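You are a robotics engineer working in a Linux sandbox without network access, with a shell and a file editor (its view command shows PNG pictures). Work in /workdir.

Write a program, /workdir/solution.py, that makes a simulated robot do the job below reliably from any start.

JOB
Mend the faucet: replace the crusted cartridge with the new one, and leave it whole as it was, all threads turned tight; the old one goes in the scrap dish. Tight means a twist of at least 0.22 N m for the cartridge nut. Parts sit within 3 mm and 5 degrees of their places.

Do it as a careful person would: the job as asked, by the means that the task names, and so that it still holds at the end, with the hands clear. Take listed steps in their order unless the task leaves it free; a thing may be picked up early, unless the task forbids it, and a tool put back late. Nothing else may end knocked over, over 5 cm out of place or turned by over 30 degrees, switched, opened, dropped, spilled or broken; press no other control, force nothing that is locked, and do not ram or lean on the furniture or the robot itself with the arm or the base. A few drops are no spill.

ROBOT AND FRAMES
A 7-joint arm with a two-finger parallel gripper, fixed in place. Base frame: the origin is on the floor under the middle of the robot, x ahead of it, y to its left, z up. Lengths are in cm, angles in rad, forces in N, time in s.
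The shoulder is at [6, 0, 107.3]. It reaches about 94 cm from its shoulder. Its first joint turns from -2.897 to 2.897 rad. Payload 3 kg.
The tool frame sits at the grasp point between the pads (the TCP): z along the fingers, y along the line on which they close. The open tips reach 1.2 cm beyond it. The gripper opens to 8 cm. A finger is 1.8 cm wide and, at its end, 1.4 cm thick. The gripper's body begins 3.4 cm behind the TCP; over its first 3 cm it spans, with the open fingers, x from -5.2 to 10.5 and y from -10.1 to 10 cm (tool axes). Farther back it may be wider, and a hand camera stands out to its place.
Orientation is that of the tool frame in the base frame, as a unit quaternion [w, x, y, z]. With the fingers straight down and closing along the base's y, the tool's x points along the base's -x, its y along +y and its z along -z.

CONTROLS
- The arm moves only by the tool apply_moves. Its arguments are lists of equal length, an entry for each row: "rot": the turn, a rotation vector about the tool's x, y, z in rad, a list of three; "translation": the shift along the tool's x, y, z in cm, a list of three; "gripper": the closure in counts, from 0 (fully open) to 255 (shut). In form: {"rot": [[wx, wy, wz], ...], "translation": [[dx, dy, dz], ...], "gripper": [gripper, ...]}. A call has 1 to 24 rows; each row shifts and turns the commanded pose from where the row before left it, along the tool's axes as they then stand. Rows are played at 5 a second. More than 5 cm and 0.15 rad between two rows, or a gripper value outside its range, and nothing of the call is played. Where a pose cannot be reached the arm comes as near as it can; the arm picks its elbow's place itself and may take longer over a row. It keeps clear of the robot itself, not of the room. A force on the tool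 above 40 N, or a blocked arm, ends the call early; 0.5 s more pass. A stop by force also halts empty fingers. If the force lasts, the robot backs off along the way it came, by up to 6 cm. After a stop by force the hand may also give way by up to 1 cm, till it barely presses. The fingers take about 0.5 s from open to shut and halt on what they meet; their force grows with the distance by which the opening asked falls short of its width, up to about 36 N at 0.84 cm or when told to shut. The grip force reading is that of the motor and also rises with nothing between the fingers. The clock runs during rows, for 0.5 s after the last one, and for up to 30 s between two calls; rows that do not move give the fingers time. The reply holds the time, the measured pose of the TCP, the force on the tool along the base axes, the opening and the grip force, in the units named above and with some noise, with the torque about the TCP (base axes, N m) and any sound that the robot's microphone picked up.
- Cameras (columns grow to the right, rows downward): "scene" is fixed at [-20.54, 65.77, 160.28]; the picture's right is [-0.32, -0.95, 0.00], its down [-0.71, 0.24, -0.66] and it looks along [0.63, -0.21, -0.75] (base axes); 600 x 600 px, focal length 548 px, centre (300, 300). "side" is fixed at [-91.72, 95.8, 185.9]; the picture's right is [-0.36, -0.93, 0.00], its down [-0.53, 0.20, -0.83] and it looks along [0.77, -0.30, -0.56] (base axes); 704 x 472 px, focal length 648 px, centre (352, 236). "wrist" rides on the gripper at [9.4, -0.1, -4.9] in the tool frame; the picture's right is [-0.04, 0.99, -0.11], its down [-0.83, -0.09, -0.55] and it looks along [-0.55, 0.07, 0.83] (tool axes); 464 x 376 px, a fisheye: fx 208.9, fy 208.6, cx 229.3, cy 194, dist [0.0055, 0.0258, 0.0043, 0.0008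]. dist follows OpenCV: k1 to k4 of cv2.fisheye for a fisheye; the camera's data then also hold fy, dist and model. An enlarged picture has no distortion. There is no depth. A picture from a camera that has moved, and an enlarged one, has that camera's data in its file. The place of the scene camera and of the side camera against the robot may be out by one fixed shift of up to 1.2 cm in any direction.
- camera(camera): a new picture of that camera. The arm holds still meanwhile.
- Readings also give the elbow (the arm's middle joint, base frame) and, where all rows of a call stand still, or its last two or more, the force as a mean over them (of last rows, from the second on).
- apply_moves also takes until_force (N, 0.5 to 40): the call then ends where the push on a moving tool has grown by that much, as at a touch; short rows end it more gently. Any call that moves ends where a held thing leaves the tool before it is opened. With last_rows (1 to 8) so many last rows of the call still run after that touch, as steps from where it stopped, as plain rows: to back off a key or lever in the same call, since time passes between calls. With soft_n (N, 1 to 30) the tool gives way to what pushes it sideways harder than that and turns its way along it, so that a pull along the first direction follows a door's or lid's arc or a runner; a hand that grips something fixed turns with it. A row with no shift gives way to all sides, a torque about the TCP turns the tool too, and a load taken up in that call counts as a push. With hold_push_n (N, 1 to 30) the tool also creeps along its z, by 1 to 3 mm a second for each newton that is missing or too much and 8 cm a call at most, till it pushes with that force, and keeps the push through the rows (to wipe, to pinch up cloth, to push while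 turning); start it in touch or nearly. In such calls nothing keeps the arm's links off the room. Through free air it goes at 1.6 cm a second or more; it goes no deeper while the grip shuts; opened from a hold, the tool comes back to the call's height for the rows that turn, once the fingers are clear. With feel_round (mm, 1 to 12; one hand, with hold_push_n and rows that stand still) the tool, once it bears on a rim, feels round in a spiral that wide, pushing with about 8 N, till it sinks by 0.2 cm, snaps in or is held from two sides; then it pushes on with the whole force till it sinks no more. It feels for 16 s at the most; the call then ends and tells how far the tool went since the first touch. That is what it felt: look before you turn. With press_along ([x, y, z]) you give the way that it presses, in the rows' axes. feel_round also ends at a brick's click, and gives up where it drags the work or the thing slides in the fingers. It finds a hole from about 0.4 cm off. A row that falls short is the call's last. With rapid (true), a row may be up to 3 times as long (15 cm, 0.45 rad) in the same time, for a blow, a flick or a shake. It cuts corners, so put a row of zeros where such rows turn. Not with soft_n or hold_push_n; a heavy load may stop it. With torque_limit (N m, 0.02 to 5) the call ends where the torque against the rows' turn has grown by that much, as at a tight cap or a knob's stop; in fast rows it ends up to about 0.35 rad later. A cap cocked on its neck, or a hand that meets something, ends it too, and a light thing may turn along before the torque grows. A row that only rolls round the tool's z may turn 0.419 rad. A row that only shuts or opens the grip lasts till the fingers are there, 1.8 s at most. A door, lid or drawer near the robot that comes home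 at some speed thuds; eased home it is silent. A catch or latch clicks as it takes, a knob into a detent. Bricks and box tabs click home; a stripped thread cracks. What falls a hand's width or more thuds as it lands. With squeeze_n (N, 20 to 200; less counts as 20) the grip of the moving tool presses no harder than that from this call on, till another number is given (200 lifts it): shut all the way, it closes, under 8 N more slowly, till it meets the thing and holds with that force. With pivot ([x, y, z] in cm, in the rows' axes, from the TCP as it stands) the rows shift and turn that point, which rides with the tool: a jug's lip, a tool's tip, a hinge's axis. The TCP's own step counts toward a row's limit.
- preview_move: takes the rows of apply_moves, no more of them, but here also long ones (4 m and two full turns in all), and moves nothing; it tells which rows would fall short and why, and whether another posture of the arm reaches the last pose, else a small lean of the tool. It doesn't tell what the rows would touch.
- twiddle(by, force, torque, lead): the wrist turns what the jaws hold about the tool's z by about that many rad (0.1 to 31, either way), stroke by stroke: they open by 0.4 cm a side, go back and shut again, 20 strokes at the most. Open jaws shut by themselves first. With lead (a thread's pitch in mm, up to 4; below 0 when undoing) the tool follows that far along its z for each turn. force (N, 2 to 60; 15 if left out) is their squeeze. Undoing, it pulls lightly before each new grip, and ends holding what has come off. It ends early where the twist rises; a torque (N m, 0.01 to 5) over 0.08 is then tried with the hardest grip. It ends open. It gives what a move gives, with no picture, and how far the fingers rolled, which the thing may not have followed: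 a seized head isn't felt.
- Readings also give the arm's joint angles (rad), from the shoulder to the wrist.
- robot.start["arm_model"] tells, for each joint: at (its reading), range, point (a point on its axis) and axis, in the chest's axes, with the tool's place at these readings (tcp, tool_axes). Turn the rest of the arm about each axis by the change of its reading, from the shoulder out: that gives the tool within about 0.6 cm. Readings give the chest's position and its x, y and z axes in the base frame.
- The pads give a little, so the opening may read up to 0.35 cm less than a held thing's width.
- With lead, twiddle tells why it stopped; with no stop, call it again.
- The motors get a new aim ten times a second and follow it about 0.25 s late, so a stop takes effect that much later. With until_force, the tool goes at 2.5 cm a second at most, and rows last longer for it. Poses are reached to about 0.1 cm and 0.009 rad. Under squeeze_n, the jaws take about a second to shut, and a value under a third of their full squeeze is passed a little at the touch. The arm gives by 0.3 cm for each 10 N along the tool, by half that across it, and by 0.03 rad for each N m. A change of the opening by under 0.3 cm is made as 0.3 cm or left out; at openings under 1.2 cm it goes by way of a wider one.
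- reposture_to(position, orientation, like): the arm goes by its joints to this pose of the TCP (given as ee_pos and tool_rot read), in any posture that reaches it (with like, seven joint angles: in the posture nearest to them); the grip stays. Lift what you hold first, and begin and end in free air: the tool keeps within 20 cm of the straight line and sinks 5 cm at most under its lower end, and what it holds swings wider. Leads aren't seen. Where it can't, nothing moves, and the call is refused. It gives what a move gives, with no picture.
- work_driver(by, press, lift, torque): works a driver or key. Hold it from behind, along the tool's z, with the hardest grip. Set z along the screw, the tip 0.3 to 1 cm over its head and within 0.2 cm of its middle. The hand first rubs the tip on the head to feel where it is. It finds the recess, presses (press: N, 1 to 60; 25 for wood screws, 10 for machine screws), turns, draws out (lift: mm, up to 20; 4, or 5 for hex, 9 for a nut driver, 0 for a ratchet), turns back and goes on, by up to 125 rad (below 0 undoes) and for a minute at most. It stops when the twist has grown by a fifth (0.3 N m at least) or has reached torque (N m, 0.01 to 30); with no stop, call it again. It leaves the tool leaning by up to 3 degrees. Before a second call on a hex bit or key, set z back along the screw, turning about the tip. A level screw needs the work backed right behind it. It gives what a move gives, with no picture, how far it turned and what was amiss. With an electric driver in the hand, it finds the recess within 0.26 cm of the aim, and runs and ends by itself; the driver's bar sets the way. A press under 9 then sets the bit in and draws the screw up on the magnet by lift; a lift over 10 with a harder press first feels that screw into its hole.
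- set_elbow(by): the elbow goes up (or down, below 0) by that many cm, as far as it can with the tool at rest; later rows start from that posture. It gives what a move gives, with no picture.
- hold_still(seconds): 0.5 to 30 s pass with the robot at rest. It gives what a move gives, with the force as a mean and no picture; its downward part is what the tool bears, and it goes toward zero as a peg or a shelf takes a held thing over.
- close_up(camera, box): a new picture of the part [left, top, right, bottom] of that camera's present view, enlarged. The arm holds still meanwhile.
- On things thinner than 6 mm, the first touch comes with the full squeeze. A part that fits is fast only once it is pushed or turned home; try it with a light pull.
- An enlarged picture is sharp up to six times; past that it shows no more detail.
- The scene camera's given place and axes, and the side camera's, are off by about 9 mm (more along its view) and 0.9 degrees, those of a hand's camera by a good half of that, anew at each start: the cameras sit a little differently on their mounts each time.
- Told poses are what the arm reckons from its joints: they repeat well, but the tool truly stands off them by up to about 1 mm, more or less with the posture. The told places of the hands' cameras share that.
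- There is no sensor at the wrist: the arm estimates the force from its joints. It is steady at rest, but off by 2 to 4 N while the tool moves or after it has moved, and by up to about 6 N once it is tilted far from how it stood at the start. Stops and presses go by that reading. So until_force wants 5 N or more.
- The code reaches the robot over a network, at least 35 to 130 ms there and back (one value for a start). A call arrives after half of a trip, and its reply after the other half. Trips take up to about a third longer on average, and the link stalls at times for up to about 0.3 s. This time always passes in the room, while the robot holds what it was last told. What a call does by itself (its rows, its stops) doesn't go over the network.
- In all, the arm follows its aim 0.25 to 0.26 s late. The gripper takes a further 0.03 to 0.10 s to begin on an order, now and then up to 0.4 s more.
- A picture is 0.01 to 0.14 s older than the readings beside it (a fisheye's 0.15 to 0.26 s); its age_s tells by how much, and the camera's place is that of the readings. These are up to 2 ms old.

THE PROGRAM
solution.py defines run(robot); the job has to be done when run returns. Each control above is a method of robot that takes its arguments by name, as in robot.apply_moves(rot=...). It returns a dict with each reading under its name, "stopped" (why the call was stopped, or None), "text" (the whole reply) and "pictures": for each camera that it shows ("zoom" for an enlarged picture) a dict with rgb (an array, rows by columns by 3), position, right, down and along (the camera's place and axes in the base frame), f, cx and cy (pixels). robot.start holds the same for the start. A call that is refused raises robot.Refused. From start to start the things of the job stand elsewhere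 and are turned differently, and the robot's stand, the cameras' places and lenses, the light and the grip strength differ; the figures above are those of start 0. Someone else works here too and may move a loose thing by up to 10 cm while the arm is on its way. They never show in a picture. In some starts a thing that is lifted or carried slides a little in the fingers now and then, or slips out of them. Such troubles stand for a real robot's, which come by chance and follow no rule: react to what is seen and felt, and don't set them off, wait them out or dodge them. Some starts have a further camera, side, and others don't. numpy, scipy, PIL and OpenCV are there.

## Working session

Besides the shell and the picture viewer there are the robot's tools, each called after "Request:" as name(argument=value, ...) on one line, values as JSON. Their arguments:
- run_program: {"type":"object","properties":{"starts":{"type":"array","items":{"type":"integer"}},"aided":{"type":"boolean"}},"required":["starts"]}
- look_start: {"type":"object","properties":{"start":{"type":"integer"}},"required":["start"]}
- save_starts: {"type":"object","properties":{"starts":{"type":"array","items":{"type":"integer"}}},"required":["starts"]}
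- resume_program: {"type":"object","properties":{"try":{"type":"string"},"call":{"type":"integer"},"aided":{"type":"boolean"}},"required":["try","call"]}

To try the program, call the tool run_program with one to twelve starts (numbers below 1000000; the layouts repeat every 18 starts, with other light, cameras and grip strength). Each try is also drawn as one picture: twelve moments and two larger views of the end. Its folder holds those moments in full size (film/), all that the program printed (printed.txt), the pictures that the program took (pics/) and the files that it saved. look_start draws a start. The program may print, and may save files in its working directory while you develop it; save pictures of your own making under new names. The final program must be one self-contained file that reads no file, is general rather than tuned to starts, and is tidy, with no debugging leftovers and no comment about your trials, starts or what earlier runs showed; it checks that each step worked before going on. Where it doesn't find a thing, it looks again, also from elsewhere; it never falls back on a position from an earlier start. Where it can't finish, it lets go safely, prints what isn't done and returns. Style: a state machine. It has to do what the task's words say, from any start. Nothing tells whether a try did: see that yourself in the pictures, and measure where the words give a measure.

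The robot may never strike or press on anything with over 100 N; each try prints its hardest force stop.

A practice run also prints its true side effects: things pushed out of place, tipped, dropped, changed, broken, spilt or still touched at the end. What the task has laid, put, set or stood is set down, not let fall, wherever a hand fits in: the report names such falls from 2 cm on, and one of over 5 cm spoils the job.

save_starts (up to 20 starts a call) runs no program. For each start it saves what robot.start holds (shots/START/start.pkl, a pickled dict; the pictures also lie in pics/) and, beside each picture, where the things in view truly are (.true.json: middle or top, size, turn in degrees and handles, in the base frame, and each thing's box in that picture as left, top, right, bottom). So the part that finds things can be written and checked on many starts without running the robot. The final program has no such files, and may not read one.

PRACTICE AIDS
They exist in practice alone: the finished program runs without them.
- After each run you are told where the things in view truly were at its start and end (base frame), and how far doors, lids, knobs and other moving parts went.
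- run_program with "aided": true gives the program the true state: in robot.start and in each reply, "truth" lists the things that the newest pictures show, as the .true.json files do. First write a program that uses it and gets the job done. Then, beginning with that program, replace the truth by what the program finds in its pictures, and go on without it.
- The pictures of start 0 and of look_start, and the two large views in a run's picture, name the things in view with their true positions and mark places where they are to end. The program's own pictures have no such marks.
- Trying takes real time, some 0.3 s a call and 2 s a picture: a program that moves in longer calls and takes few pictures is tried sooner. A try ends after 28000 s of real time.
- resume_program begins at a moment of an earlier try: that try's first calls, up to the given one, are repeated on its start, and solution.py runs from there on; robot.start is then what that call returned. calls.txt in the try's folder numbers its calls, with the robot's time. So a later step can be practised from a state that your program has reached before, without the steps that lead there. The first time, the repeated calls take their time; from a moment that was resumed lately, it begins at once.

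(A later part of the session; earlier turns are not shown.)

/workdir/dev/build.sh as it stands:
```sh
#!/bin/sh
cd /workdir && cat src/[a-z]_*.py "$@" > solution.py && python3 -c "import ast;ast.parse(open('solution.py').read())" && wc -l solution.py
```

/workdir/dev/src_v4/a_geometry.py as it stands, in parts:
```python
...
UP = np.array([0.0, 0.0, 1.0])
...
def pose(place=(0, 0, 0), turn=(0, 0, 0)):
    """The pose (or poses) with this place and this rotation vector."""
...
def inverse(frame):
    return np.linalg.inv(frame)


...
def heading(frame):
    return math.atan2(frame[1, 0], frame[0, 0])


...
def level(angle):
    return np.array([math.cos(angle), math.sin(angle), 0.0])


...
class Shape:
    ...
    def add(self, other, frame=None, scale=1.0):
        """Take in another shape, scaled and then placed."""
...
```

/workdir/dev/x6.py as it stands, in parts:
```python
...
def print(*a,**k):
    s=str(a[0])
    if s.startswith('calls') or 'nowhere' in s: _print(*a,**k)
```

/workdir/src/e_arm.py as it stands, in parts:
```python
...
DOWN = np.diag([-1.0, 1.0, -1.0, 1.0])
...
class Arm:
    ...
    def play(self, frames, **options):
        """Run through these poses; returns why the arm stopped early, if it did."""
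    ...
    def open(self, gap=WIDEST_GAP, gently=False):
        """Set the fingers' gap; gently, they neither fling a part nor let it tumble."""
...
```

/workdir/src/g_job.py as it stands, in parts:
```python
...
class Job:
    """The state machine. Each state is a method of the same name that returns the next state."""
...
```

```bash
cd /workdir && cat src/a_geometry.py && wc -l src/*.py
```

```text
"""Mend a faucet: replace its crusted cartridge with the new one.

The lever, the shroud and the cartridge nut come off and are stood on the bench. The crusted
cartridge goes in the scrap dish and the new one in its seat. Then the nut is screwed down tight,
and the shroud and the lever are pressed back on.

Things are found by fitting the outlines of simple solid models to the edges in the pictures.
The same models tell where the hand has room. Job, at the end of the file, is the state machine.
"""

import copy
import math
from dataclasses import dataclass
from enum import Enum, auto
from functools import cached_property, lru_cache
from itertools import chain
from operator import itemgetter

import cv2
import numpy as np
from scipy import ndimage
from scipy.optimize import least_squares
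from scipy.spatial.transform import Rotation

# ---------------------------------------------------------------- geometry
# Lengths are in cm and angles in rad. A pose is a 4 x 4 matrix, or a stack of them.

UP = np.array([0.0, 0.0, 1.0])
first = itemgetter(0)


def unit(v):
    return v / (np.linalg.norm(v, axis=-1, keepdims=True) + 1e-12)


def square_to(v, axis):
    """The direction nearest to v that is at right angles to the axis."""
    return unit(v - (v * axis).sum(-1, keepdims=True) * axis)


def wrap(angle):
    return (angle + math.pi) % (2 * math.pi) - math.pi


def pose(place=(0, 0, 0), turn=(0, 0, 0)):
    """The pose (or poses) with this place and this rotation vector."""
    place, turn = np.broadcast_arrays(np.asarray(place, float), np.asarray(turn, float))
    out = np.zeros(place.shape[:-1] + (4, 4))
    axes = Rotation.from_rotvec(turn.reshape(-1, 3).copy()).as_matrix()
    out[..., :3, :3] = axes.reshape(place.shape[:-1] + (3, 3))
    out[..., :3, 3] = place
    out[..., 3, 3] = 1
    return out


def inverse(frame):
    return np.linalg.inv(frame)


def placed(frame, points):
    """Points given in a frame, as seen from outside that frame."""
    return points @ np.swapaxes(frame[..., :3, :3], -1, -2) + frame[..., None, :3, 3]


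def raised(frame, height):
    return pose(height * UP) @ frame


def at_height(frame, height):
    return raised(frame, height - frame[2, 3])


def turn_between(a, b):
    """The shortest rotation vector that takes direction a to direction b."""
    axis = np.cross(a, b)
    return unit(axis) * math.atan2(np.linalg.norm(axis), np.dot(a, b))


def heading(frame):
    return math.atan2(frame[1, 0], frame[0, 0])


def tilt(frame):
    return math.acos(np.clip(frame[2, 2], -1, 1))


def turned_alike(frames, other):
    return np.abs(frames - other)[:, :3, :3].max((1, 2)) < 0.3


def level(angle):
    return np.array([math.cos(angle), math.sin(angle), 0.0])


def flat_distance(a, b):
    return np.linalg.norm(np.asarray(a)[..., :2] - np.asarray(b)[..., :2], axis=-1)


def disc(middle, radius, step):
    """A level grid of points round a middle."""
    line = np.arange(-round(radius / step), round(radius / step) + 1) * step
    x, y = (v.ravel() for v in np.meshgrid(line, line))
    keep = np.hypot(x, y) <= radius + 1e-6
    return np.c_[x[keep], y[keep], np.zeros(keep.sum())] + middle


class Solid:
    """A box, or a cylinder along its own z, given by its frame and half sizes."""

    def __init__(self, frame, half, is_round, rounding=0.0):
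        self.frame, self.half = frame, np.asarray(half, float)
        self.is_round, self.rounding = is_round, rounding
        self.inward = inverse(frame)

    def distance(self, points):
        p = np.abs(placed(self.inward, points))
        if self.is_round:
            over = np.stack([np.hypot(p[..., 0], p[..., 1]), p[..., 2]], -1) - self.half[1:]
        else:
            over = p - self.half
        return np.linalg.norm(np.maximum(over, 0), axis=-1) + np.minimum(over.max(-1), 0)

    def hides(self, points, eye, margin):
        """Which lines from the points to the eye pass through the solid, grown by margin."""
        half = self.half + margin - 0.35 * self.rounding
        p = placed(self.inward, points)
        d = placed(self.inward, eye[None]) - p + 1e-9
        ends = np.stack([(-half - p) / d, (half - p) / d])
        enter, leave = ends.min(0), ends.max(0)
        if self.is_round:
            a = (d[:, :2] ** 2).sum(1)
            b = (p[:, :2] * d[:, :2]).sum(1)
            root = np.sqrt(np.maximum(b * b - a * ((p[:, :2] ** 2).sum(1) - half[0] ** 2), 0))
            enter[:, :2] = ((-b - root) / a)[:, None]
            leave[:, :2] = ((-b + root) / a)[:, None]
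        return np.maximum(enter.max(1), 0) < np.minimum(leave.min(1), 1)


class Shape:
    """A thing as a set of solids, with marks along the edges that a camera may see.

    A mark holds its point, the edge's direction, the normals of the two faces that meet
    there (zero along the flank of a cylinder) and the radius to which the edge is rounded.
    """

    def __init__(self, spacing, chrome=False):
        self.spacing, self.chrome = spacing, chrome
        self.solids = []
        self.marks = np.zeros((0, 13))

    def _mark(self, frame, points, along, face_a, face_b, rounding):
        vectors = [np.broadcast_to(v, points.shape) @ frame[:3, :3].T
                   for v in (along, face_a, face_b)]
        rows = np.hstack([placed(frame, points), *vectors, np.full((len(points), 1), rounding)])
        self.marks = np.vstack([self.marks, rows])

    def _spread(self, length):
        count = max(1, round(length / self.spacing))
        return (np.arange(count) + 0.5) / count - 0.5

    def rim(self, radius, z, facing=1, outward=1, rounding=0.0):
        angles = 2 * math.pi * self._spread(2 * math.pi * radius)
        radial = np.c_[np.cos(angles), np.sin(angles), 0 * angles]
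        points = radial * (radius - rounding) + UP * (z - facing * rounding)
        self._mark(pose(), points, np.cross(UP, radial), facing * UP, outward * radial, rounding)
        return self

    def rod(self, radius, start, end, rounding=0.0, marked=True):
        start, end = np.asarray(start, float), np.asarray(end, float)
        length = np.linalg.norm(end - start)
        frame = pose((start + end) / 2, turn_between(UP, end - start))
        self.solids.append(Solid(frame, (radius, radius, length / 2), True, rounding))
        for side in (UP, -UP) if marked else ():
            points = np.outer(self._spread(length) * (length - 2 * rounding), UP)
            self._mark(frame, points, side, 0.0, 0.0, radius)
        return self

    def drum(self, radius, foot, top, rounding=0.0):
        self.rod(radius, foot * UP, top * UP, rounding)
        return self.rim(radius, top, rounding=rounding).rim(radius, foot, facing=-1)

    def block(self, middle, size, turn=(0, 0, 0), rounding=0.0, marked=True):
        frame, half, axes = pose(middle, turn), np.asarray(size) / 2, np.eye(3)
        self.solids.append(Solid(frame, half, False, rounding))
        core = half - rounding
        for i, j, k in ((0, 1, 2), (1, 2, 0), (2, 0, 1)) if marked else ():
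            for a in (axes[j], -axes[j]):
                for b in (axes[k], -axes[k]):
                    points = (np.outer(2 * self._spread(size[i]), axes[i]) + a + b) * core
                    self._mark(frame, points, axes[i], a, b, rounding)
        return self

    def add(self, other, frame=None, scale=1.0):
        """Take in another shape, scaled and then placed."""
        frame = pose() if frame is None else frame
        for s in other.solids:
            own = s.frame.copy()
            own[:3, 3] *= scale
            self.solids.append(Solid(frame @ own, s.half * scale, s.is_round, s.rounding * scale))
        m = other.marks
        self._mark(frame, m[:, :3] * scale, m[:, 3:6], m[:, 6:9], m[:, 9:12], m[:, 12:] * scale)
        return self

    def scaled(self, scale):
        return Shape(self.spacing, self.chrome).add(self, scale=scale)

    def distance(self, points):
        return np.min([s.distance(points) for s in self.solids], axis=0)

    def hides(self, points, eye, margin=-0.04):
        return np.any([s.hides(points, eye, margin) for s in self.solids], axis=0)

    @cached_property
    def skin(self):
        """Points spread over the solids' surfaces."""
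        out = []
        for s in self.solids:
            lines = [np.linspace(-h, h, 2 + int(h / self.spacing)) for h in s.half]
            if s.is_round:
                ring = [s.half[0] * level(a) for a in np.arange(12) * math.pi / 6]
                points = np.array([p + z * UP for p in ring for z in lines[2]])
            else:
                points = np.stack(np.meshgrid(*lines), -1).reshape(-1, 3)
                points = points[(np.abs(points) > s.half - 1e-6).any(1)]
            out.append(placed(s.frame, points))
        return np.vstack(out)

    def outline(self, eyes, every=1):
        """For each eye: the edge points, their directions, normals and weights (0 if unseen)."""
        marks = self.marks[::every]
        point, along, face_a, face_b = (marks[:, i:i + 3] for i in (0, 3, 6, 9))
        rounding = marks[:, 12]
        sight = eyes[..., None, :] - point
        across = sight - (sight * along).sum(-1, keepdims=True) * along
        reach = np.linalg.norm(across, axis=-1) + 1e-9
        across /= reach[..., None]
        side = np.cross(along, across)
        side *= np.where((side * (face_a + face_b)).sum(-1, keepdims=True) < -1e-9, -1, 1)
        near = np.minimum(rounding / reach, 1)[..., None]
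        edge = point + rounding[:, None] * (near * across + np.sqrt(1 - near ** 2) * side)
        a, b = (sight * face_a).sum(-1) > 0, (sight * face_b).sum(-1) > 0
        seen = np.where(face_a.any(1), np.where(rounding > 0, a ^ b, a | b), reach > rounding)
        outward = np.where(rounding[:, None] > 0, side, face_a + face_b)
        return edge, along, outward, seen * reach / np.linalg.norm(sight, axis=-1)


@dataclass(eq=False)
class Thing:
    name: str
    shape: Shape
    frame: np.ndarray = None

    @property
    def place(self):
        return self.frame[:3, 3]

    @property
    def skin(self):
        return placed(self.frame, self.shape.skin)

    def distance(self, points):
        return self.shape.distance(placed(inverse(self.frame), points))

    def hides(self, points, eye, margin):
        inward = inverse(self.frame)
        return self.shape.hides(placed(inward, points), placed(inward, eye[None])[0], margin)


  268 src/a_geometry.py
   93 src/b_shapes.py
  281 src/c_vision.py
  146 src/d_finding.py
  278 src/e_arm.py
  372 src/f_bench.py
  616 src/g_job.py
 2054 total
```

```bash
cd /workdir && sed -n 1,330p src/g_job.py
```

```text
# ----------------------------------------------------------------- the job

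SQUEEZE = 28            # N
LIGHT_SQUEEZE = 20      # N
TOUCH = 6               # N
LIGHT_PULL = 7          # N
THREAD_PITCH = 1.5      # mm
STROKE = 3.0            # rad by which the wrist undoes the nut at one go
NUT_TORQUE = 0.38       # N m
BINDING = 1.4           # N m at which undoing is broken off
ASKEW = 0.06            # rad by which a fitted part may be turned
ATTEMPTS = 12           # grasps, and setbacks, allowed for one step
BALKS = 2               # failures to put a part in, after which it is looked at afresh
DETOURS = 4             # times that further steps may be put in


class State(Enum):
    SURVEY = auto()
    MEASURE = auto()
    NEXT_STEP = auto()
    SEEK = auto()
    APPROACH = auto()
    MAKE_ROOM = auto()
    DRAG = auto()
    GRIP = auto()
    UNSCREW = auto()
    LIFT = auto()
    PARK = auto()
    SCRAP = auto()
    INSERT = auto()
    PRESS = auto()
    TIGHTEN = auto()
    RELEASE = auto()
    VERIFY = auto()
    CHECK_STEM = auto()
    UNTWIST = auto()
    WITHDRAW = auto()
    GIVE_UP = auto()
    END = auto()


# What follows on the states that are not tried again after a setback.
NOT_REPEATED = {State.CHECK_STEM: State.NEXT_STEP, State.GIVE_UP: State.WITHDRAW,
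                State.WITHDRAW: State.END}


class Goal(Enum):
    BENCH = "set aside"
    DISH = "put in the scrap dish"
    SEAT = "fitted"


class Job:
    """The state machine. Each state is a method of the same name that returns the next state."""

    def __init__(self, robot):
        self.robot, self.arm = robot, Arm(robot)
        self.bench = None
        self.overview = []      # wide pictures of the bench
        self.steps = None       # what is still to do, as (part, goal)
        self.in_hand = None     # the held part's frame, seen from the tool
        self.hold = None        # where on the part the fingers close
        self.tried = []         # the grasps used in this step
        self.secured = False    # whether the hand has set, pushed or turned the part home
        self.clings = False     # whether it has to be stripped off a finger, on its seat
        self.setbacks = 0       # in this step
        self.misses = 0         # approaches since the fingers last came round the part
        self.balks = 0          # times that the part wouldn't go in from the present grip
        self.detours = 0        # how often further steps had to be put in

    def run(self):
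        state = State.SURVEY
        while state is not State.END:
            try:
                state = getattr(self, state.name.lower())()
            except (Trouble, self.robot.Refused, ValueError) as trouble:
                state = self.recover(state, trouble)

    def recover(self, state, trouble):
        """The state to go on with after a failed check, a refused call or a fit without data."""
        print(f"{state.name.lower()} ({self.part.name if self.steps else 'faucet'}): {trouble}")
        self.setbacks += 1
        if state in NOT_REPEATED:
            return NOT_REPEATED[state]
        if isinstance(trouble, Dropped):
            self.part.frame = self.arm.frame @ self.in_hand
        if self.setbacks > ATTEMPTS:
            return State.GIVE_UP
        if not self.steps:
            return State.SURVEY
        if self.arm.twisted and state is not State.UNTWIST:
            return State.UNTWIST
        return State.LIFT if self.arm.holding else State.SEEK

    @property
    def part(self):
        return self.steps[0][0]

    @property
    def goal(self):
        return self.steps[0][1]

    @property
    def width(self):
        return self.hold.width * self.part.size

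    # Moving about

    def travel(self, goal):
        """Go up as far as need be, across, and gently down to the goal."""
        arm, held = self.arm, self.part if self.arm.holding else None
        if np.allclose(arm.aim, goal, atol=0.002):
            return
        load = Shape(1.0).add(fingers(arm.gap))
        if held:
            load.add(held.shape, self.in_hand)
        way = self.bench.route(arm.aim, goal, load, held)
        arm.move(way[0], 1.5 if held else 3.0)
        arm.raise_elbow()
        arm.follow(way[1:])
        arm.settle(way[-1], tolerance=0.15)
        if way[-1][2, 3] > goal[2, 3] + 8:
            arm.move(raised(goal, 6), 2.0)
        arm.move(goal, 0.6, until_force=10)
        if held:
            held.frame = arm.frame @ self.in_hand

    def stand_off(self):
        """Take the empty hand up out of the way. A leaning one is brought upright first."""
        arm, bench = self.arm, self.bench
        if tilt(arm.aim @ DOWN) > 0.3:
            tool = arm.within_reach(arm.tool(arm.aim[:3, 3], arm.roll(arm.aim))[None])[0]
            self.travel(at_height(tool, bench.clear_level(tool, tool[2, 3], fingers(arm.gap))))
        arm.rise_to(bench.height + 26)

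    def above(self, tool, part, margin=1.0):
        """The tool's pose, raised until the fingertips are clear of the part's top."""
        tips = placed(tool, fingers(WIDEST_GAP).skin)[:, 2].min()
        return raised(tool, max(0.0, part.skin[:, 2].max() + margin - tips))

    def views_from(self, lookouts, points=None):
        views = []
        for lookout in lookouts:
            self.travel(lookout)
            views.append(self.arm.wide_view() if points is None else self.arm.close_view(points))
        return views

    def reach_round(self, tool):
        """Bring the open fingers to this pose; returns whether they touch something there."""
        touches = self.arm.feel(tool, 0.4, 8)
        if touches and np.linalg.norm((self.arm.frame - tool)[:3, 3]) > 0.5:
            raise Trouble("the fingers met something on their way round it")
        return touches

    def pinch(self):
        """Close the fingers on the part, and check by their gap that they have it."""
        arm = self.arm
        arm.open(self.width + 0.45, gently=True)
        arm.shut(SQUEEZE + 2 * min(len(self.tried) - 1, 3))
        if abs(arm.gap - self.width) > 0.55:
            raise Trouble("the fingers didn't close on it")
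        arm.holding = True

    # Looking

    def look_down_on(self, place, roll):
        """Three wide pictures from side by side, high above this place."""
        arm, views = self.arm, []
        outward = arm.outward(place)
        reach = flat_distance(place, arm.shoulder)
        middle = place + 40 * UP + (np.clip(reach - 4, 38, 64) - reach) * outward
        arm.come_forward()
        arm.rise_to(middle[2])
        for side in (-15, 0, 15):
            arm.move(arm.tool(middle + side * np.cross(UP, outward), roll - arm.mid_roll), 4.0)
            views.append(arm.wide_view())
        return views

    def sweeps(self, place):
        """Wide pictures of the bench: round this place, then toward either end."""
        bench = self.bench
        yield self.views_from(bench.lookouts(place, 26, 3)
                              or bench.lookouts(place + 12 * UP, 16, 3))
        for aside in placed(bench.body.frame, np.array([(-25, 0, 2), (25, 0, 2)])):
            yield self.views_from(bench.lookouts(aside, 32, 2))

    def locate_dish(self, views):
        """Find the dish in these pictures, and failing that from elsewhere."""
        bench = self.bench
        if not any(bench.spot_dish(v) for v in chain([views], self.sweeps(bench.body.place))):
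            raise Trouble("the scrap dish is not to be seen")

    def is_bare(self, points):
        """Whether the bench is free under and round these points, as far as can be seen."""
        view = self.arm.wide_view()
        cells = disc(self.bench.below(points.mean(0)), 10, 0.7)
        cells = cells[flat_distance(cells[:, None], points).min(1) < 2]
        bare, inside = view.sample(view.colours["bench"], cells)
        return (~bare & inside & view.open_to(cells, self.bench.things(), 0.6)).mean() < 0.08

    def confirm(self, part):
        """Check that the part is where it is thought to be, and correct small errors."""
        arm, others = self.arm, self.bench.things(but=part)
        if arm.foreseen(arm.frame).open_to(part.skin, others).mean() < 0.3:
            return
        views = [arm.close_view(part.skin)]
        turn = 0 if part.kind.is_round else 0.05
        spread = (*(PLAY_IN_SEAT if part.on_axis else PLAY_ON_TOP), turn)
        seen, frame = search(part.shape, part.frame[None].repeat(4, 0), views, spread, 0.25, others)
        if seen < (SURE if part.on_axis else LIKELY):
            raise Trouble("it is not where it was")
        part.frame = frame

    def inspect_grip(self):
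        """See how the part sits in the fingers, in which it may have slid."""
        part, tool = self.part, self.arm.frame
        part.frame = tool @ self.in_hand
        views = [self.arm.close_view(part.skin, margin=25)]
        turn = 0 if part.kind.is_round or self.hold.flats else 0.05
        guesses = part.frame[None].repeat(16, 0)
        kept = search(part.shape, guesses[:4], views, (0.2, 0.2, 0, 0, 0, turn), 0.25)
        slid = search(part.shape, guesses, views, (0.4, 0.4, 0.6, 0.12, 0.12, 2 * turn), 0.4)
        seen, part.frame = slid if slid[0] > kept[0] + 0.04 else kept
        if seen > SURE:
            self.in_hand = inverse(tool) @ part.frame
        return seen > SURE

    def on_a_finger(self):
        """Whether the part has gone along with one of the opened fingers."""
        part, arm = self.part, self.arm
        sides = pose(np.outer((-0.5, 0.5), (0, arm.gap - self.width, 0)))
        guesses = (arm.frame @ sides @ self.in_hand).repeat(8, 0)
        views = [arm.close_view(placed(guesses, part.shape.skin).reshape(-1, 3))]
        return search(part.shape, guesses, views, (0.3,) * 3 + (0.06,) * 3, 0.3)[0] > SURE

    def study(self, place):
        """Look at a place from several sides; returns the belief in the part, and its frame."""
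        part, bench = self.part, self.bench
        near_faucet = flat_distance(place, bench.body.place) < 20
        lookouts = bench.lookouts(place, max(11, near_faucet * (bench.height + 20 - place[2])), 3)
        if len(lookouts) < 2:
            return 0.0, None
        reach = np.linalg.norm(part.shape.skin - part.centre, axis=1).max() + 1.5
        views = self.views_from(lookouts, place + np.vstack([np.eye(3), -np.eye(3)]) * reach)
        seen, frame = find_part(part, views, place, bench.height, bench.things())
        blue = colour_share(disc(part.centre, 1.2, 0.6), frame[None], views, "blue")[0]
        mistaken = blue < 0.15 if part is bench.new else blue > 0.6
        return 0.0 if mistaken else seen, frame

    def hiding_places(self, last):
        """Where to look for the part, the likeliest places first."""
        bench = self.bench
        yield last
        for count, views in enumerate(self.sweeps(last)):
            bench.spot_dish(views)
            yield from bench.strays(views, "blue" if self.part is bench.new else "odd")
            if count == 0:
                top = self.clear_height() + (0.5 if self.part.kind is CARTRIDGE_KIND else -1.5)
                yield np.array([*bench.body.place[:2], top])
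                yield bench.dish.place + 2 * UP
                corners = np.array([(x, y, 2.3) for x in (4, -4) for y in (-4, 4)])
                yield from placed(bench.body.frame, corners)

    # States

    def survey(self):
        """Find the faucet with a fixed camera, then look at the bench from high above it."""
        arm, again = self.arm, self.setbacks
        if again:
            arm.rise_to(arm.home[2, 3] - 0.5)
            arm.play(arm.path(arm.aim, arm.home), until_force=10)
        cameras = [name for name in ("scene", "side") if name in self.robot.start["pictures"]]
        camera = cameras[again % len(cameras)]
        view = View(self.robot.camera(camera=camera)["pictures"][camera])
        places = np.vstack([disc((*arm.shoulder[:2], h), 90, 1.2) for h in BENCH_HEIGHTS])
        seen, faucet = find_faucet([view], places, 2.0)
        for _ in range(2):
            self.overview = self.look_down_on(faucet[:3, 3], roll=0.6 * math.sin(2 * again))
            near = np.vstack([disc(faucet[:3, 3] + h * UP, 8, 1.0) for h in range(-6, 7, 2)])
            seen, faucet = find_faucet(self.overview, near, 1.0)
            if seen > LIKELY:
                break
            seen, faucet = 0.0, find_faucet(self.overview, places, 2.0)[1]
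        if seen < LIKELY:
            raise Trouble("it is not to be seen")
        self.bench = Bench(arm, faucet, USUAL_SIZE)
        if not self.bench.spot_leaflet(self.overview) and again < 2:
            raise Trouble("its leaflet, which the arm must avoid, is not to be seen")
        return State.MEASURE

    def measure(self):
        """Fit the faucet's place and size, and the hand camera's seat, from all round."""
        arm, bench = self.arm, self.bench
        top = raised(bench.body.frame, 12)[:3, 3]
        lookouts = []
        for roll, lean, away in ((2.3, 0, 20), (1.15, -0.3, 5), (0, 0.35, 16), (-1.15, -0.2, 12),
                                 (-2.3, 0, 4)):
            upright = arm.tool(top, roll)
            options = (upright @ pose(turn=(0, lean * share, 0)) @ pose(-(away + more) * UP)
                       for more in (0, 4, 8, 14) for share in (1, 0.5, 0))
            lookouts += [next((f for f in options
                               if arm.reaches(f, spare=1) and bench.arm_room(f) > 4), None)]
        extent = placed(bench.body.frame, np.vstack([disc(0 * UP, 7, 3.5), disc(13 * UP, 3, 3)]))
        views = self.views_from([f for f in lookouts if f is not None], extent)
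        faucet, size = measure_faucet(views + self.overview, bench.body.frame, arm.mount)
        if len(views) < 3 or score(FAUCET.scaled(size), faucet, views) < (LIKELY + SURE) / 2:
            arm.mount.error = pose()
            raise Trouble("its pictures don't agree")
        bench.set_faucet(faucet, size)
        bench.spot_leaflet(self.overview)
        self.locate_dish(self.overview)
        bench.map_top(self.overview)
        for place in bench.strays(self.overview, "blue")[:1]:
            bench.new.frame = pose(bench.below(place))
        covers = [bench.lever, bench.shroud, bench.nut]
        self.steps = ([(part, Goal.BENCH) for part in covers] + [(bench.old, Goal.DISH)]
                      + [(part, Goal.SEAT) for part in [bench.new, *covers[::-1]]])
        return State.NEXT_STEP

    def next_step(self):
        self.in_hand, self.tried, self.secured = None, [], False
        self.setbacks = self.misses = 0
        if not self.steps:
            print("The faucet is mended.")
            return State.WITHDRAW
        roughly_known = self.part is self.bench.new and not self.part.on_axis
        return State.SEEK if roughly_known else State.APPROACH

    def seek(self):
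        """Find a part whose place is not known well."""
```

```bash
cd /workdir && sed -n 330,620p src/g_job.py; cat dev/ed.py; ls -d runs/* tries/* 2>/dev/null | tail -5; ls
```

```text
        """Find a part whose place is not known well."""
        part, bench, arm = self.part, self.bench, self.arm
        last = bench.below(bench.body.place if part.frame is None else part.middle) + 2 * UP
        if arm.gap > 0.3:
            arm.open(gap_for(arm.gap), gently=True)
        arm.back_off(5)
        if self.in_hand is not None and arm.gap > 0.3 and self.on_a_finger():
            self.pinch()
            self.clings = True
            raise Trouble("it clings to a finger")
        if arm.twisted:
            return State.UNTWIST
        self.stand_off()
        arm.open()
        part.frame, best = None, (0.0, None)
        for count, place in enumerate(self.hiding_places(last)):
            best = max(best, self.study(place), key=first)
            if best[0] > max(0.5, 0.62 - 0.04 * count):
                part.frame = best[1]
                return State.VERIFY
        print(f"The {part.name} is nowhere to be seen.")
        return State.GIVE_UP

    def approach(self):
        """Bring the open fingers round the part, looking on the way that it is still there."""
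        part, arm = self.part, self.arm
        if len(self.tried) >= ATTEMPTS:
            return State.GIVE_UP
        self.in_hand, self.secured = None, False
        grasp, self.hold = self.bench.choose_grasp(part, self.goal is Goal.SEAT, self.tried)
        if grasp is None or (self.misses > 2 and not part.on_axis):
            return State.MAKE_ROOM
        self.tried.append(part.frame @ grasp)
        self.misses += 1
        if not self.bench.fits_round(self.above(part.frame @ grasp, part), arm.gap):
            arm.open(gap_for(self.width))
        self.travel(self.above(part.frame @ grasp, part))
        self.confirm(part)
        arm.open(gap_for(self.width))
        arm.settle(self.above(part.frame @ grasp, part), tolerance=0.15)
        touches = self.reach_round(part.frame @ grasp)
        if not part.on_axis:
            self.confirm(part)
        if not touches:
            arm.settle(part.frame @ grasp, tolerance=0.07)
        return State.GRIP

    def make_room(self):
        """If another loose part lies in the fingers' way, that one is set aside first."""
        self.misses = 0
        neighbour = self.bench.neighbour(self.part)
        if neighbour is None or self.detours >= DETOURS:
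            return State.DRAG
        self.detours += 1
        self.steps.insert(0, (neighbour, Goal.BENCH))
        return State.NEXT_STEP

    def drag(self):
        """Catch the part any way and slide it out to where it can be grasped."""
        part, arm = self.part, self.arm
        start, end = self.bench.choose_drag(part, self.tried)
        self.tried.append(start)
        self.travel(start @ pose(-RUN_UP * UP))
        self.reach_round(start)
        arm.open(part.width_in(start) + 0.45, gently=True)
        arm.shut(LIGHT_SQUEEZE)
        arm.feel(raised(end, 0.1), 0.5, 10)
        part.frame = arm.frame @ inverse(start) @ part.frame
        return State.SEEK

    def grip(self):
        part, arm = self.part, self.arm
        self.clings, self.misses, self.balks = False, 0, 0
        self.pinch()
        self.in_hand = inverse(arm.frame) @ part.frame
        return State.UNSCREW if part is self.bench.nut and part.on_axis else State.LIFT

    def unscrew(self):
        """Turn the nut stroke by stroke, drawing on it lightly, until it comes off its thread."""
        part, arm = self.part, self.arm
        start = arm.frame[:3, 3]
        self.in_hand[:2, 3] = 0
        lead = 0.1 * THREAD_PITCH * STROKE / (2 * math.pi)
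        for stroke in range(1, 13):
            turned = arm.tool(arm.frame[:3, 3] + (lead + 0.12) * UP, -STROKE / 2)
            if arm.play(arm.path(arm.aim, turned), torque_limit=BINDING):
                raise Trouble("it binds on its thread")
            if not arm.feel(raised(arm.aim, 1.2), 0.15, LIGHT_PULL):
                return State.LIFT
            arm.open(gap_for(self.width))
            risen = min(stroke * lead, part.kind.rest - part.over_seat)
            wound_up = arm.tool(start + risen * UP, STROKE / 2)
            arm.move(wound_up)
            arm.settle(wound_up, tolerance=0.07)
            self.pinch()
        raise Trouble("it doesn't come off its thread")

    def lift(self):
        """Draw the part straight up, see how it is held, and decide where it goes."""
        part, arm = self.part, self.arm
        part.frame = arm.frame @ self.in_hand
        on_faucet = flat_distance(part.middle, self.bench.body.place) < 3.5
        clear = self.clear_height() if on_faucet else self.bench.height + 2
        top = arm.aim[2, 3] + clear - part.skin[:, 2].min()
        if on_faucet:
            arm.rise_to(min(top, arm.aim[2, 3] + 1.6), 0.15)
        arm.rise_to(top, 0.6)
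        goal = Goal.SEAT if self.clings else self.goal
        if self.balks >= BALKS:
            goal = Goal.BENCH
        if goal is Goal.SEAT and self.seat_pose() is not None:
            return State.INSERT
        self.inspect_grip()
        return State.SCRAP if goal is Goal.DISH else State.PARK

    def clear_height(self):
        """The height at which the held part's foot is clear of the faucet."""
        bench = self.bench
        return 1 + max(t.skin[:, 2].max() for t in bench.things(but=self.part)
                       if flat_distance(t.place, bench.body.place) < 1)

    def seat_pose(self):
        """The tool's pose with the held part in its seat; None if this grip won't do."""
        part, arm, bench = self.part, self.arm, self.bench
        tools = part.seat @ headings(36 if part.kind.is_round else 1) @ inverse(self.in_hand)
        tools = tools[arm.reaches(tools) & (tools[:, 2, 2] < -math.cos(0.15))]
        if part is bench.nut:
            tools = sorted(tools, key=lambda tool: abs(arm.roll(tool) - 0.5))
        return next((tool for tool in tools if bench.arm_room(tool, but=part) > 0
                     and bench.room(fingers(arm.gap), tool, but=part) > 0), None)

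    def set_down(self, tool):
        """Lower the part until it bears on something."""
        self.arm.move(raised(tool, 2), 0.6, until_force=8)
        if not self.arm.feel(raised(tool, -1.0), 0.15, TOUCH):
            raise Trouble("it met nothing to stand on")
        if self.arm.frame[2, 3] > tool[2, 3] + 1.2:
            self.balks += 1
            raise Trouble("it met something on the way down")
        self.part.frame = raised(self.arm.frame, tool[2, 3] - self.arm.frame[2, 3]) @ self.in_hand

    def park(self):
        """Stand the part on a free spot of the bench."""
        part, bench = self.part, self.bench
        tool = bench.choose_set_down(part, self.in_hand, bench.free_spots(part), berth=6)
        if tool is None:
            raise Trouble("there is no room to set it down")
        footprint = placed(tool @ self.in_hand, part.shape.skin)
        bench.shunned.append(footprint.mean(0))
        self.travel(raised(tool, 8))
        if not self.is_bare(footprint):
            raise Trouble("something lies where it was to stand")
        self.set_down(tool)
        bench.shunned.pop()
        return State.RELEASE

    def scrap(self):
        """Stand the part in the dish, having looked that the dish is still there."""
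        part, bench = self.part, self.bench
        floor = bench.dish.place + DISH_FLOOR * UP
        tool = bench.choose_set_down(part, self.in_hand, [floor], berth=0)
        if tool is None:
            return State.PARK
        self.travel(raised(tool, 6))
        self.locate_dish([self.arm.wide_view()])
        if flat_distance(bench.dish.place, floor) > 1:
            raise Trouble("the dish has moved")
        self.travel(raised(tool, 6))
        self.set_down(tool)
        self.secured = True
        return State.RELEASE

    def insert(self):
        """Lower the part onto its seat, feeling round for the way in if it catches."""
        part, arm = self.part, self.arm
        self.travel(raised(self.seat_pose(), self.clear_height() - part.seat[2, 3]))
        tool = self.seat_pose() if self.inspect_grip() else None
        if tool is None:
            return State.PARK
        arm.settle(raised(tool, self.clear_height() - part.seat[2, 3]), tolerance=0.06)
        mouth = raised(tool, part.kind.entry * part.size + 0.4)
        arm.sounds = ""
        if not arm.feel(mouth, 0.4, TOUCH):
            arm.settle(mouth)
            arm.feel(raised(tool, -0.6), 0.15, TOUCH)
        for _ in range(2):
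            if arm.frame[2, 3] - tool[2, 3] > part.kind.rest + 0.2:
                arm.play([arm.aim] * 4, hold_push_n=12, feel_round=4)
        if arm.frame[2, 3] - tool[2, 3] > part.kind.rest + 0.2:
            self.balks += 1
            raise Trouble("it doesn't go down to its seat")
        part.frame = part.seat
        if self.goal is not Goal.SEAT:
            return State.RELEASE
        return State.TIGHTEN if part is self.bench.nut else State.PRESS

    def press(self):
        """Push the part home. The shroud and the lever snap on; the cartridge just bottoms."""
        part, arm = self.part, self.arm
        for force in (27,) if part is self.bench.new else (20, 29, 36):
            bottomed = arm.feel(raised(arm.aim, -0.6 - 0.045 * force), 0.1, force)
            self.secured = bottomed if part is self.bench.new else "snap" in arm.sounds
            if self.secured:
                break
        return State.RELEASE

    def tighten(self):
        """Run the nut down its thread. One that binds within the first turn is cocked."""
        turned = 0.0
        for _ in range(3):
            stop = self.arm.twiddle(by=24, force=30, lead=THREAD_PITCH, torque=NUT_TORQUE)
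            turned += self.arm.reading.get("fingers rolled") or 0.0
            if stop:
                break
        self.secured = "rose to the torque" in stop and turned > 2 * math.pi
        return State.RELEASE

    def release(self):
        part, arm = self.part, self.arm
        self.clings = False
        arm.open(gap_for(self.width), gently=True)
        arm.back_off(3)
        arm.move(self.above(arm.aim, part, margin=2.5), 1.0)
        arm.open(gently=True)
        self.confirm(part)
        return State.VERIFY if tilt(part.frame) < 0.1 and self.balks < BALKS else State.SEEK

    def verify(self):
        """Go on if the part is where this step wants it; else take it up again."""
        part, bench = self.part, self.bench
        if self.goal is Goal.SEAT:
            done = self.secured and part.on_axis and part.over_seat < 0.25 and part.askew < ASKEW
        elif self.goal is Goal.DISH:
            done = bench.in_dish(part) and (self.secured or self.setbacks > 2)
        else:
            done = (tilt(part.frame) < 0.2 and part.place[2] < bench.height + 0.5
                    and bench.room(part.shape, part.frame, but=part, with_top=False) > 2)
        if not done:
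            return State.APPROACH
        print(f"The {part.name} is {self.goal.value}.")
        clamped = self.steps.pop(0) == (bench.nut, Goal.SEAT)
        return State.CHECK_STEM if clamped else State.NEXT_STEP

    def check_stem(self):
        """The nut may have dragged the cartridge round. If so, both are fitted again."""
        bench, new = self.bench, self.bench.new
        stem = raised(new.seat, new.kind.holds[0].height * new.size)[:3, 3]
        views = [self.arm.close_view(new.skin)]
        views += self.views_from(bench.lookouts(stem, 6, 2), new.skin)
        guesses = new.seat @ pose(turn=np.outer(np.linspace(-0.16, 0.16, 9), UP))
        seen, new.frame = search(new.shape, guesses, views, (*PLAY_IN_SEAT, 0.3), 0.08,
                                 bench.things(but=new), final=0.025)
        if seen > SURE and new.askew > ASKEW and self.detours < DETOURS:
            print("The new cartridge has turned under the nut.")
            self.detours += 1
            self.steps[:0] = [(bench.nut, Goal.BENCH), (new, Goal.SEAT), (bench.nut, Goal.SEAT)]
        return State.NEXT_STEP

    def untwist(self):
        """Free a wrist that has turned over, high above the bench."""
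        self.arm.untwist(self.bench.height + 38)
        return State.LIFT if self.arm.holding else State.SEEK

    def give_up(self):
        """Say what is left, and set down what is held."""
        for part, goal in self.steps or ():
            print(f"Not done: the {part.name} is not {goal.value}.")
        if not self.steps:
            print("Not done: the faucet was not found, and nothing has been touched.")
        if self.arm.holding:
            self.park()
        return State.WITHDRAW

    def withdraw(self):
        """Take the hand away; it opens only once what it holds bears on something."""
        arm, bench = self.arm, self.bench
        if arm.holding:
            arm.feel(at_height(arm.aim, bench.height), 0.3, TOUCH)
        arm.open(gently=True)
        if bench:
            arm.back_off(3)
            arm.rise_to(bench.height + 28)
        return State.END


def run(robot):
    Job(robot).run()
import re
def sub(f,a,b):
    p='/workdir/src/'+[x for x in __import__('os').listdir('/workdir/src') if x.startswith(f+'_')][0]; s=open(p).read()
    assert s.count(a)==1,(s.count(a),a); open(p,'w').write(s.replace(a,b))
def func(f,name,new):
    """replace the def of that name (with its decorators kept)"""
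    p='/workdir/src/'+[x for x in __import__('os').listdir('/workdir/src') if x.startswith(f+'_')][0]; L=open(p).read().split('\n')
    i=[k for k,l in enumerate(L) if re.match(rf'\s*def {name}\(',l)]; assert len(i)==1,(name,i); i=i[0]
    ind=len(L[i])-len(L[i].lstrip()); j=i+1
    while j<len(L) and (not L[j].strip() or len(L[j])-len(L[j].lstrip())>ind): j+=1
    while not L[j-1].strip(): j-=1
    if not new.strip(): j+=1 if ind else 2
    L[i:j]=new.strip('\n').split('\n') if new.strip() else []; open(p,'w').write('\n'.join(L))
runs/086_start1012
runs/086_start1057
runs/086_start1201
runs/087_start1057
runs/088_start1057
dev
pics
runs
shots
solution.py
src
start0
```

```bash
cd /workdir && dev/build.sh && cat runs/088_start1057/printed.txt | cut -c1-900; for d in runs/086_*; do echo $d; cut -c1-600 $d/printed.txt | head -20; done
```

```text
2054 solution.py
{'stopped': None, 'text': 'would fall short: row 3, 4, 5, 6, 7, 8, 9, 10, 11 (row 3: joint 1, 2 at its end (1 is at the shoulder); short by 3.1 cm and 0.0 rad; another posture of the arm reaches the last pose)', 'would fall short': 'row 3, 4, 5, 6, 7, 8, 9, 10, 11 (row 3: joint 1, 2 at its end (1 is at the shoulder); short by 3.1 cm and 0.0 rad; another posture of the arm reaches the last pose)', 'pictures': {}}
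0 112 ['3,4,5,6,7,8,9,10,11?', 'every row is in reac', 'every row is in reac', 'every row is in reac', 'every row is in reac']
0 118 ['every row is in reac', 'every row is in reac', 'every row is in reac', 'every row is in reac', 'every row is in reac']
0 124 ['every row is in reac', 'every row is in reac', 'every row is in reac', 'every row is in reac', '6,7,8,9,10,11b']
0 130 ['every row is in reac', 'every row is in reac', 'every row is in reac', '6,7,8b', '5,6,7,8,9,10,11b']
0 136 ['every row is in reac', 'every row is in reac', 'every row is in reac', '5,6,7,8b', '5,6,7,8,9,10,11b']
0 144 ['every row is in reac', 'every row is in reac', 'every row is in reac', '4,5,6,7,8,9,10,11b', '4,5,6,7,8,9,10,11b']
1.57 112 ['3,4,5,6,7,8,9,10,11b', '3,4,5,6,7,8,9,10,11b', 'every row is in reac', 'every row is in reac', '5,6,7,8,9,10,11b']
1.57 118 ['every row is in reac', 'every row is in reac', 'every row is in reac', 'every row is in reac', '5,6,7,8,9,10,11b']
1.57 124 ['every row is in reac', 'every row is in reac', 'every row is in reac', 'every row is in reac', '5,6,7,8,9,10,11b']
1.57 130 ['every row is in reac', 'every row is in reac', 'every row is in reac', '6,7,8b', '5,6,7,8,9,10,11b']
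1.57 136 ['every row is in reac', 'every row is in reac', '6,7,8,9,10,11b', '5,6,7,8,9,10,11b', '5,6,7,8,9,10,11b']
1.57 144 ['every row is in reac', 'every row is in reac', '5,6,7,8,9,10,11b', '4,5,6,7,8,9,10,11b', '4,5,6,7,8,9,10,11b']
-1.57 112 ['3,4,5,6,7,8,9,10,11b', '3,4,5,6,7,8,9,10,11b', 'every row is in reac', '6b', '6,7,8,9,10,11b']
-1.57 118 ['every row is in reac', 'every row is in reac', 'every row is in reac', '6b', '6,7,8,9,10,11b']
-1.57 124 ['every row is in reac', 'every row is in reac', 'every row is in reac', '6,7b', '5,6,7,8,9,10,11b']
-1.57 130 ['every row is in reac', 'every row is in reac', 'every row is in reac', '6,7b', '5,6,7,8,9,10,11b']
-1.57 136 ['every row is in reac', 'every row is in reac', '7,8,9,10,11b', '5,6,7,8,9,10,11b', '5,6,7,8,9,10,11b']
-1.57 144 ['every row is in reac', '6,7,8,9,10,11b', '6,7,8,9,10,11b', '5,6,7,8,9,10,11b', '5,6,7,8,9,10,11b']
runs/086_start1012
refused 1.2 10 130 it found no way there; nothing moved
refused 2.2 10 130 it found no way there; nothing moved
refused 2.7 10 130 it found no way there; nothing moved
refused 2.8 30 120 it found no way there; nothing moved
ok 2.8 38 115 6.3 [-29.85, 12.77, 114.99] [2.728, -0.564, 0.059, 2.414, 0.033, 1.293, -0.812] [14.87, -4.39, 138.41] None
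refused 1.2 10 130 it found no way there; nothing moved
refused 2.2 10 130 it found no way there; nothing moved
refused 2.7 10 130 it found no way there; nothing moved
ok 1.2 45 115 12.8 [22.37, 41.94, 114.98] [1.592, -0.367, -0.346, 2.229, -0.126, 1.262, -0.677] [8.9, -4.02, 139.61] None
runs/086_start1057
refused 1.2 10 130 it found no way there; nothing moved
refused 2.2 10 130 it found no way there; nothing moved
refused 2.7 10 130 it found no way there; nothing moved
refused 2.8 30 120 it found no way there; nothing moved
ok 2.8 38 115 5.6 [-29.8, 12.76, 114.98] [2.74, -0.565, 0.049, 2.416, 0.028, 1.293, -0.813] [14.99, -4.32, 138.4] None
refused 1.2 10 130 it found no way there; nothing moved
refused 2.2 10 130 it found no way there; nothing moved
refused 2.7 10 130 it found no way there; nothing moved
refused 1.2 45 115 it found no way there; nothing moved
refused 1.2 10 130 it found no way there; nothing moved
refused 1.2 45 115 it found no way there; nothing moved
runs/086_start1201
refused 1.2 10 130 it found no way there; nothing moved
refused 2.2 10 130 it found no way there; nothing moved
refused 2.7 10 130 it found no way there; nothing moved
refused 2.8 30 120 it found no way there; nothing moved
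ok 2.8 38 115 6.0 [-29.8, 12.74, 114.98] [2.726, -0.567, 0.063, 2.417, 0.03, 1.292, -0.812] [15.01, -4.5, 138.42] None
refused 1.2 10 130 it found no way there; nothing moved
refused 2.2 10 130 it found no way there; nothing moved
refused 2.7 10 130 it found no way there; nothing moved
refused 1.2 45 115 it found no way there; nothing moved
refused 1.2 10 130 it found no way there; nothing moved
refused 1.2 45 115 it found no way there; nothing moved
```

```bash
cd /workdir && python3 - <<'E'
import pickle,glob,math,numpy as np
rows=[]
for p in glob.glob('shots/*/start.pkl'):
    s=pickle.load(open(p,'rb'))
    sh=np.add(s['chest position'],s['arm_model']['point'][0])
    d=np.array(s['ee_pos'])-sh
    rows.append((math.atan2(d[1],d[0]),p.split('/')[1],round(math.hypot(*d[:2]),1),round(s['ee_pos'][2],1),s['tool_rot'],s['joint angles'],s['elbow'],sh.round(1)))
rows.sort()
print(len(rows))
for r in rows[:8]+rows[-24:]: print(round(r[0],2),*r[1:])
E
```

```text
67
-0.13 29 45.4 113.1 [0.0, 0.0, 1.0, 0.0] [-0.103, -0.325, -0.024, 2.262, -0.009, 1.203, -0.124] [3.7, 0.01, 139.89] [  6.   -0.  107.3]
0.16 68 47.0 108.1 [0.0, 0.0, 1.0, 0.0] [0.155, -0.237, 0.007, 2.309, 0.002, 1.07, 0.162] [6.59, 0.1, 139.99] [  6.    0.  107.3]
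0.18 1 42.6 106.9 [0.001, 0.0, 1.0, 0.0] [0.171, -0.363, 0.012, 2.463, 0.003, 1.042, 0.18] [2.5, -0.5, 139.79] [  6.    0.  107.3]
0.19 0 32.5 113.4 [0.0, 0.0, 1.0, 0.0] [0.23, -0.752, -0.03, 2.583, -0.021, 1.311, 0.215] [-9.09, -3.8, 136.0] [  6.    0.  107.3]
0.27 9 41.8 103.4 [0.0, 0.0, 1.0, 0.0] [0.269, -0.346, 0.003, 2.539, 0.002, 0.948, 0.271] [3.21, -0.79, 139.81] [  6.    0.  107.3]
0.3 1045 35.3 110.7 [0.0, 0.001, 1.0, 0.0] [0.286, -0.641, 0.014, 2.581, 0.009, 1.201, 0.295] [-5.79, -3.29, 137.59] [  6.    0.  107.3]
0.33 14 33.2 108.2 [0.0, 0.0, 1.0, 0.0] [0.557, -0.716, -0.206, 2.681, -0.147, 1.169, 0.457] [-5.49, -9.1, 136.5] [  6.    0.  107.3]
0.42 2 33.5 106.2 [0.0, 0.001, 1.0, 0.0] [0.405, -0.67, 0.019, 2.719, 0.012, 1.093, 0.415] [-6.21, -5.0, 137.19] [  6.    0.  107.3]
1.46 1030 45.9 113.5 [0.0, 0.0, 1.0, 0.001] [1.244, -0.316, 0.195, 2.239, 0.065, 1.213, 1.407] [3.78, -1.5, 139.82] [  6.   -0.  107.3]
1.47 1023 50.5 111.8 [0.0, -0.001, 1.0, 0.001] [1.257, -0.164, 0.204, 2.131, 0.035, 1.171, 1.443] [5.31, 3.21, 139.81] [  6.    0.  107.3]
1.47 1129 49.7 113.3 [0.0, -0.001, 1.0, 0.001] [1.225, -0.197, 0.232, 2.124, 0.049, 1.208, 1.435] [4.77, 2.19, 139.89] [  6.    0.  107.3]
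1.48 1039 47.8 105.8 [0.0, 0.0, 1.0, 0.0] [1.264, -0.194, 0.204, 2.321, 0.047, 1.011, 1.44] [4.99, 2.2, 139.92] [  6.    0.  107.3]
1.5 1111 49.5 103.4 [0.0, 0.0, 1.0, 0.0] [1.278, -0.115, 0.218, 2.3, 0.03, 0.955, 1.477] [5.6, 4.68, 139.59] [  6.    0.  107.3]
1.52 1219 45.2 111.9 [0.0, 0.0, 1.0, -0.001] [1.136, -0.342, 0.344, 2.288, 0.122, 1.18, 1.415] [2.09, -1.78, 139.7] [  6.    0.  107.3]
1.55 5 50.8 104.7 [-0.001, 0.001, 1.0, 0.0] [1.255, -0.098, 0.288, 2.241, 0.035, 0.995, 1.524] [5.29, 5.3, 139.5] [  6.   -0.  107.3]
1.55 10 53.5 110.5 [0.0, 0.0, 1.0, 0.0] [1.4, -0.063, 0.145, 2.053, 0.01, 1.152, 1.541] [5.89, 6.31, 139.29] [  6.    0.  107.3]
1.58 1047 38.1 107.0 [0.0, 0.0, 1.0, 0.0] [1.187, -0.55, 0.367, 2.578, 0.213, 1.091, 1.405] [-0.5, -8.1, 138.29] [  6.    0.  107.3]
1.61 1066 53.4 104.9 [0.0, 0.0, 1.0, 0.001] [1.573, -0.019, 0.033, 2.152, 0.002, 1.009, 1.606] [5.71, 7.61, 139.08] [  6.    0.  107.3]
1.69 8 45.2 103.5 [-0.001, -0.001, 1.0, 0.0] [0.869, -0.346, 0.787, 2.431, 0.293, 0.981, 1.457] [-1.79, -0.2, 139.02] [  6.    0.  107.3]
1.77 7 39.7 113.5 [0.0, 0.0, 1.0, 0.0] [1.148, -0.592, 0.524, 2.398, 0.297, 1.283, 1.51] [-2.6, -9.0, 137.49] [  6.    0.  107.3]
1.81 1237 42.1 103.7 [0.0, 0.001, 1.0, 0.001] [1.114, -0.436, 0.668, 2.519, 0.316, 0.995, 1.559] [-1.91, -4.4, 138.71] [  6.    0.  107.3]
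1.82 1309 45.1 110.1 [0.0, 0.001, 1.0, -0.001] [1.084, -0.405, 0.67, 2.321, 0.271, 1.161, 1.604] [-1.6, -3.28, 138.9] [  6.    0.  107.3]
1.85 1273 48.3 114.2 [0.0, 0.001, 1.0, 0.0] [1.112, -0.311, 0.667, 2.147, 0.201, 1.25, 1.691] [-0.11, -0.91, 139.4] [  6.    0.  107.3]
1.88 1327 43.0 103.3 [0.0, -0.001, 1.0, -0.001] [1.328, -0.354, 0.532, 2.501, 0.216, 0.962, 1.705] [0.89, -3.1, 139.42] [  6.   -0.  107.3]
1.88 1005 39.6 102.7 [0.0, -0.001, 1.0, 0.001] [1.637, -0.422, 0.243, 2.615, 0.122, 0.941, 1.785] [4.41, -5.7, 139.41] [  6.   -0.  107.3]
1.89 1083 47.1 104.7 [0.0, 0.001, 1.0, 0.001] [1.281, -0.243, 0.588, 2.361, 0.161, 0.988, 1.768] [1.29, 0.4, 139.61] [  6.   -0.  107.3]
1.98 1011 50.6 111.1 [0.0, 0.0, 1.0, 0.0] [1.403, -0.18, 0.543, 2.142, 0.101, 1.157, 1.897] [2.01, 2.01, 139.71] [  6.   -0.  107.3]
2.0 247 49.3 104.7 [0.0, 0.001, 1.0, -0.001] [1.503, -0.152, 0.482, 2.288, 0.084, 0.99, 1.936] [2.4, 2.7, 139.6] [  6.    0.  107.3]
2.0 1048 50.7 105.4 [0.0, 0.0, 1.0, 0.0] [1.442, -0.119, 0.548, 2.232, 0.073, 1.011, 1.95] [2.18, 3.82, 139.51] [  6.    0.  107.3]
2.06 1012 41.4 108.8 [0.0, 0.0, 1.0, 0.0] [0.941, -0.775, 0.946, 2.419, 0.628, 1.302, 1.531] [-10.41, -11.19, 133.2] [  6.    0.  107.3]
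2.11 1201 43.8 107.5 [0.0, -0.001, 1.0, -0.001] [0.941, -0.689, 1.021, 2.377, 0.611, 1.239, 1.614] [-9.6, -9.4, 134.39] [  6.   -0.  107.3]
2.17 1057 44.1 109.2 [0.001, 0.0, 1.0, 0.0] [0.923, -0.771, 1.047, 2.328, 0.67, 1.33, 1.628] [-11.19, -10.89, 132.8] [  6.    0.  107.3]
```

```bash
cd /workdir && cat > dev/x1.py <<'E'


def run(robot):
    j = Job(robot); arm = j.arm
    def way(corners, count=None):
        x, y, z = arm.aim[:3, 3] - arm.shoulder
        corners = np.array([(math.atan2(y, x), math.hypot(x, y), z, heading(arm.aim @ DOWN)), *corners])
        out = []
        for a, b in zip(corners, corners[1:]):
            n = count or math.ceil(np.abs((b - a) / (0.09, 3, 3, 0.13)).max())
            for bearing, radius, z, yaw in np.linspace(a, b, n + 1)[1:]:
                out.append(pose(arm.shoulder + radius * level(bearing) + z * UP, yaw * UP) @ DOWN)
        return np.array(out)
    def preview(frames):
        poses = np.array([arm.aim, *frames])
        steps = inverse(poses[:-1]) @ poses[1:]
        r = robot.preview_move(translation=steps[:, :3, 3].tolist(),
                     rot=Rotation.from_matrix(steps[:, :3, :3]).as_rotvec().tolist(), gripper=[0] * len(steps))
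        return r.get("would fall short")
    x, y, z = arm.aim[:3, 3] - arm.shoulder
    b0, r0 = math.atan2(y, x), math.hypot(x, y)
    print("plain", preview(way([(1.57, r0, z, 1.57 - b0)], 6)))
    good = None
    for back in (3.2, 3.0, 3.4):
        for r in (r0, 38, 50):
            for tuck in (12,):
                corners = [(back, r, 12, back), (back, tuck, 12, back), (1.4, tuck, 12, 1.4), (1.4, 45, 8, 1.4)]
                res = preview(way(corners, 6))
                print(back, r, tuck, res)
                if res is None and good is None:
                    good = corners
    if good:
        for c in good:
            try:
                print(arm.play(way([c])))
            except Trouble as t:
                print(t)
            print(arm.reading["ee_pos"], arm.reading["joint angles"], arm.reading["elbow"], arm.reading["force"])
E
sed -i 's/math.atan2(y, x), math.hypot(x, y), z, heading(arm.aim @ DOWN))/math.atan2(y, x) % (2*math.pi), math.hypot(x, y), z, (heading(arm.aim @ DOWN) + 1) % (2*math.pi) - 1)/' dev/x1.py; dev/build.sh dev/x1.py
```

```text
2092 solution.py
```

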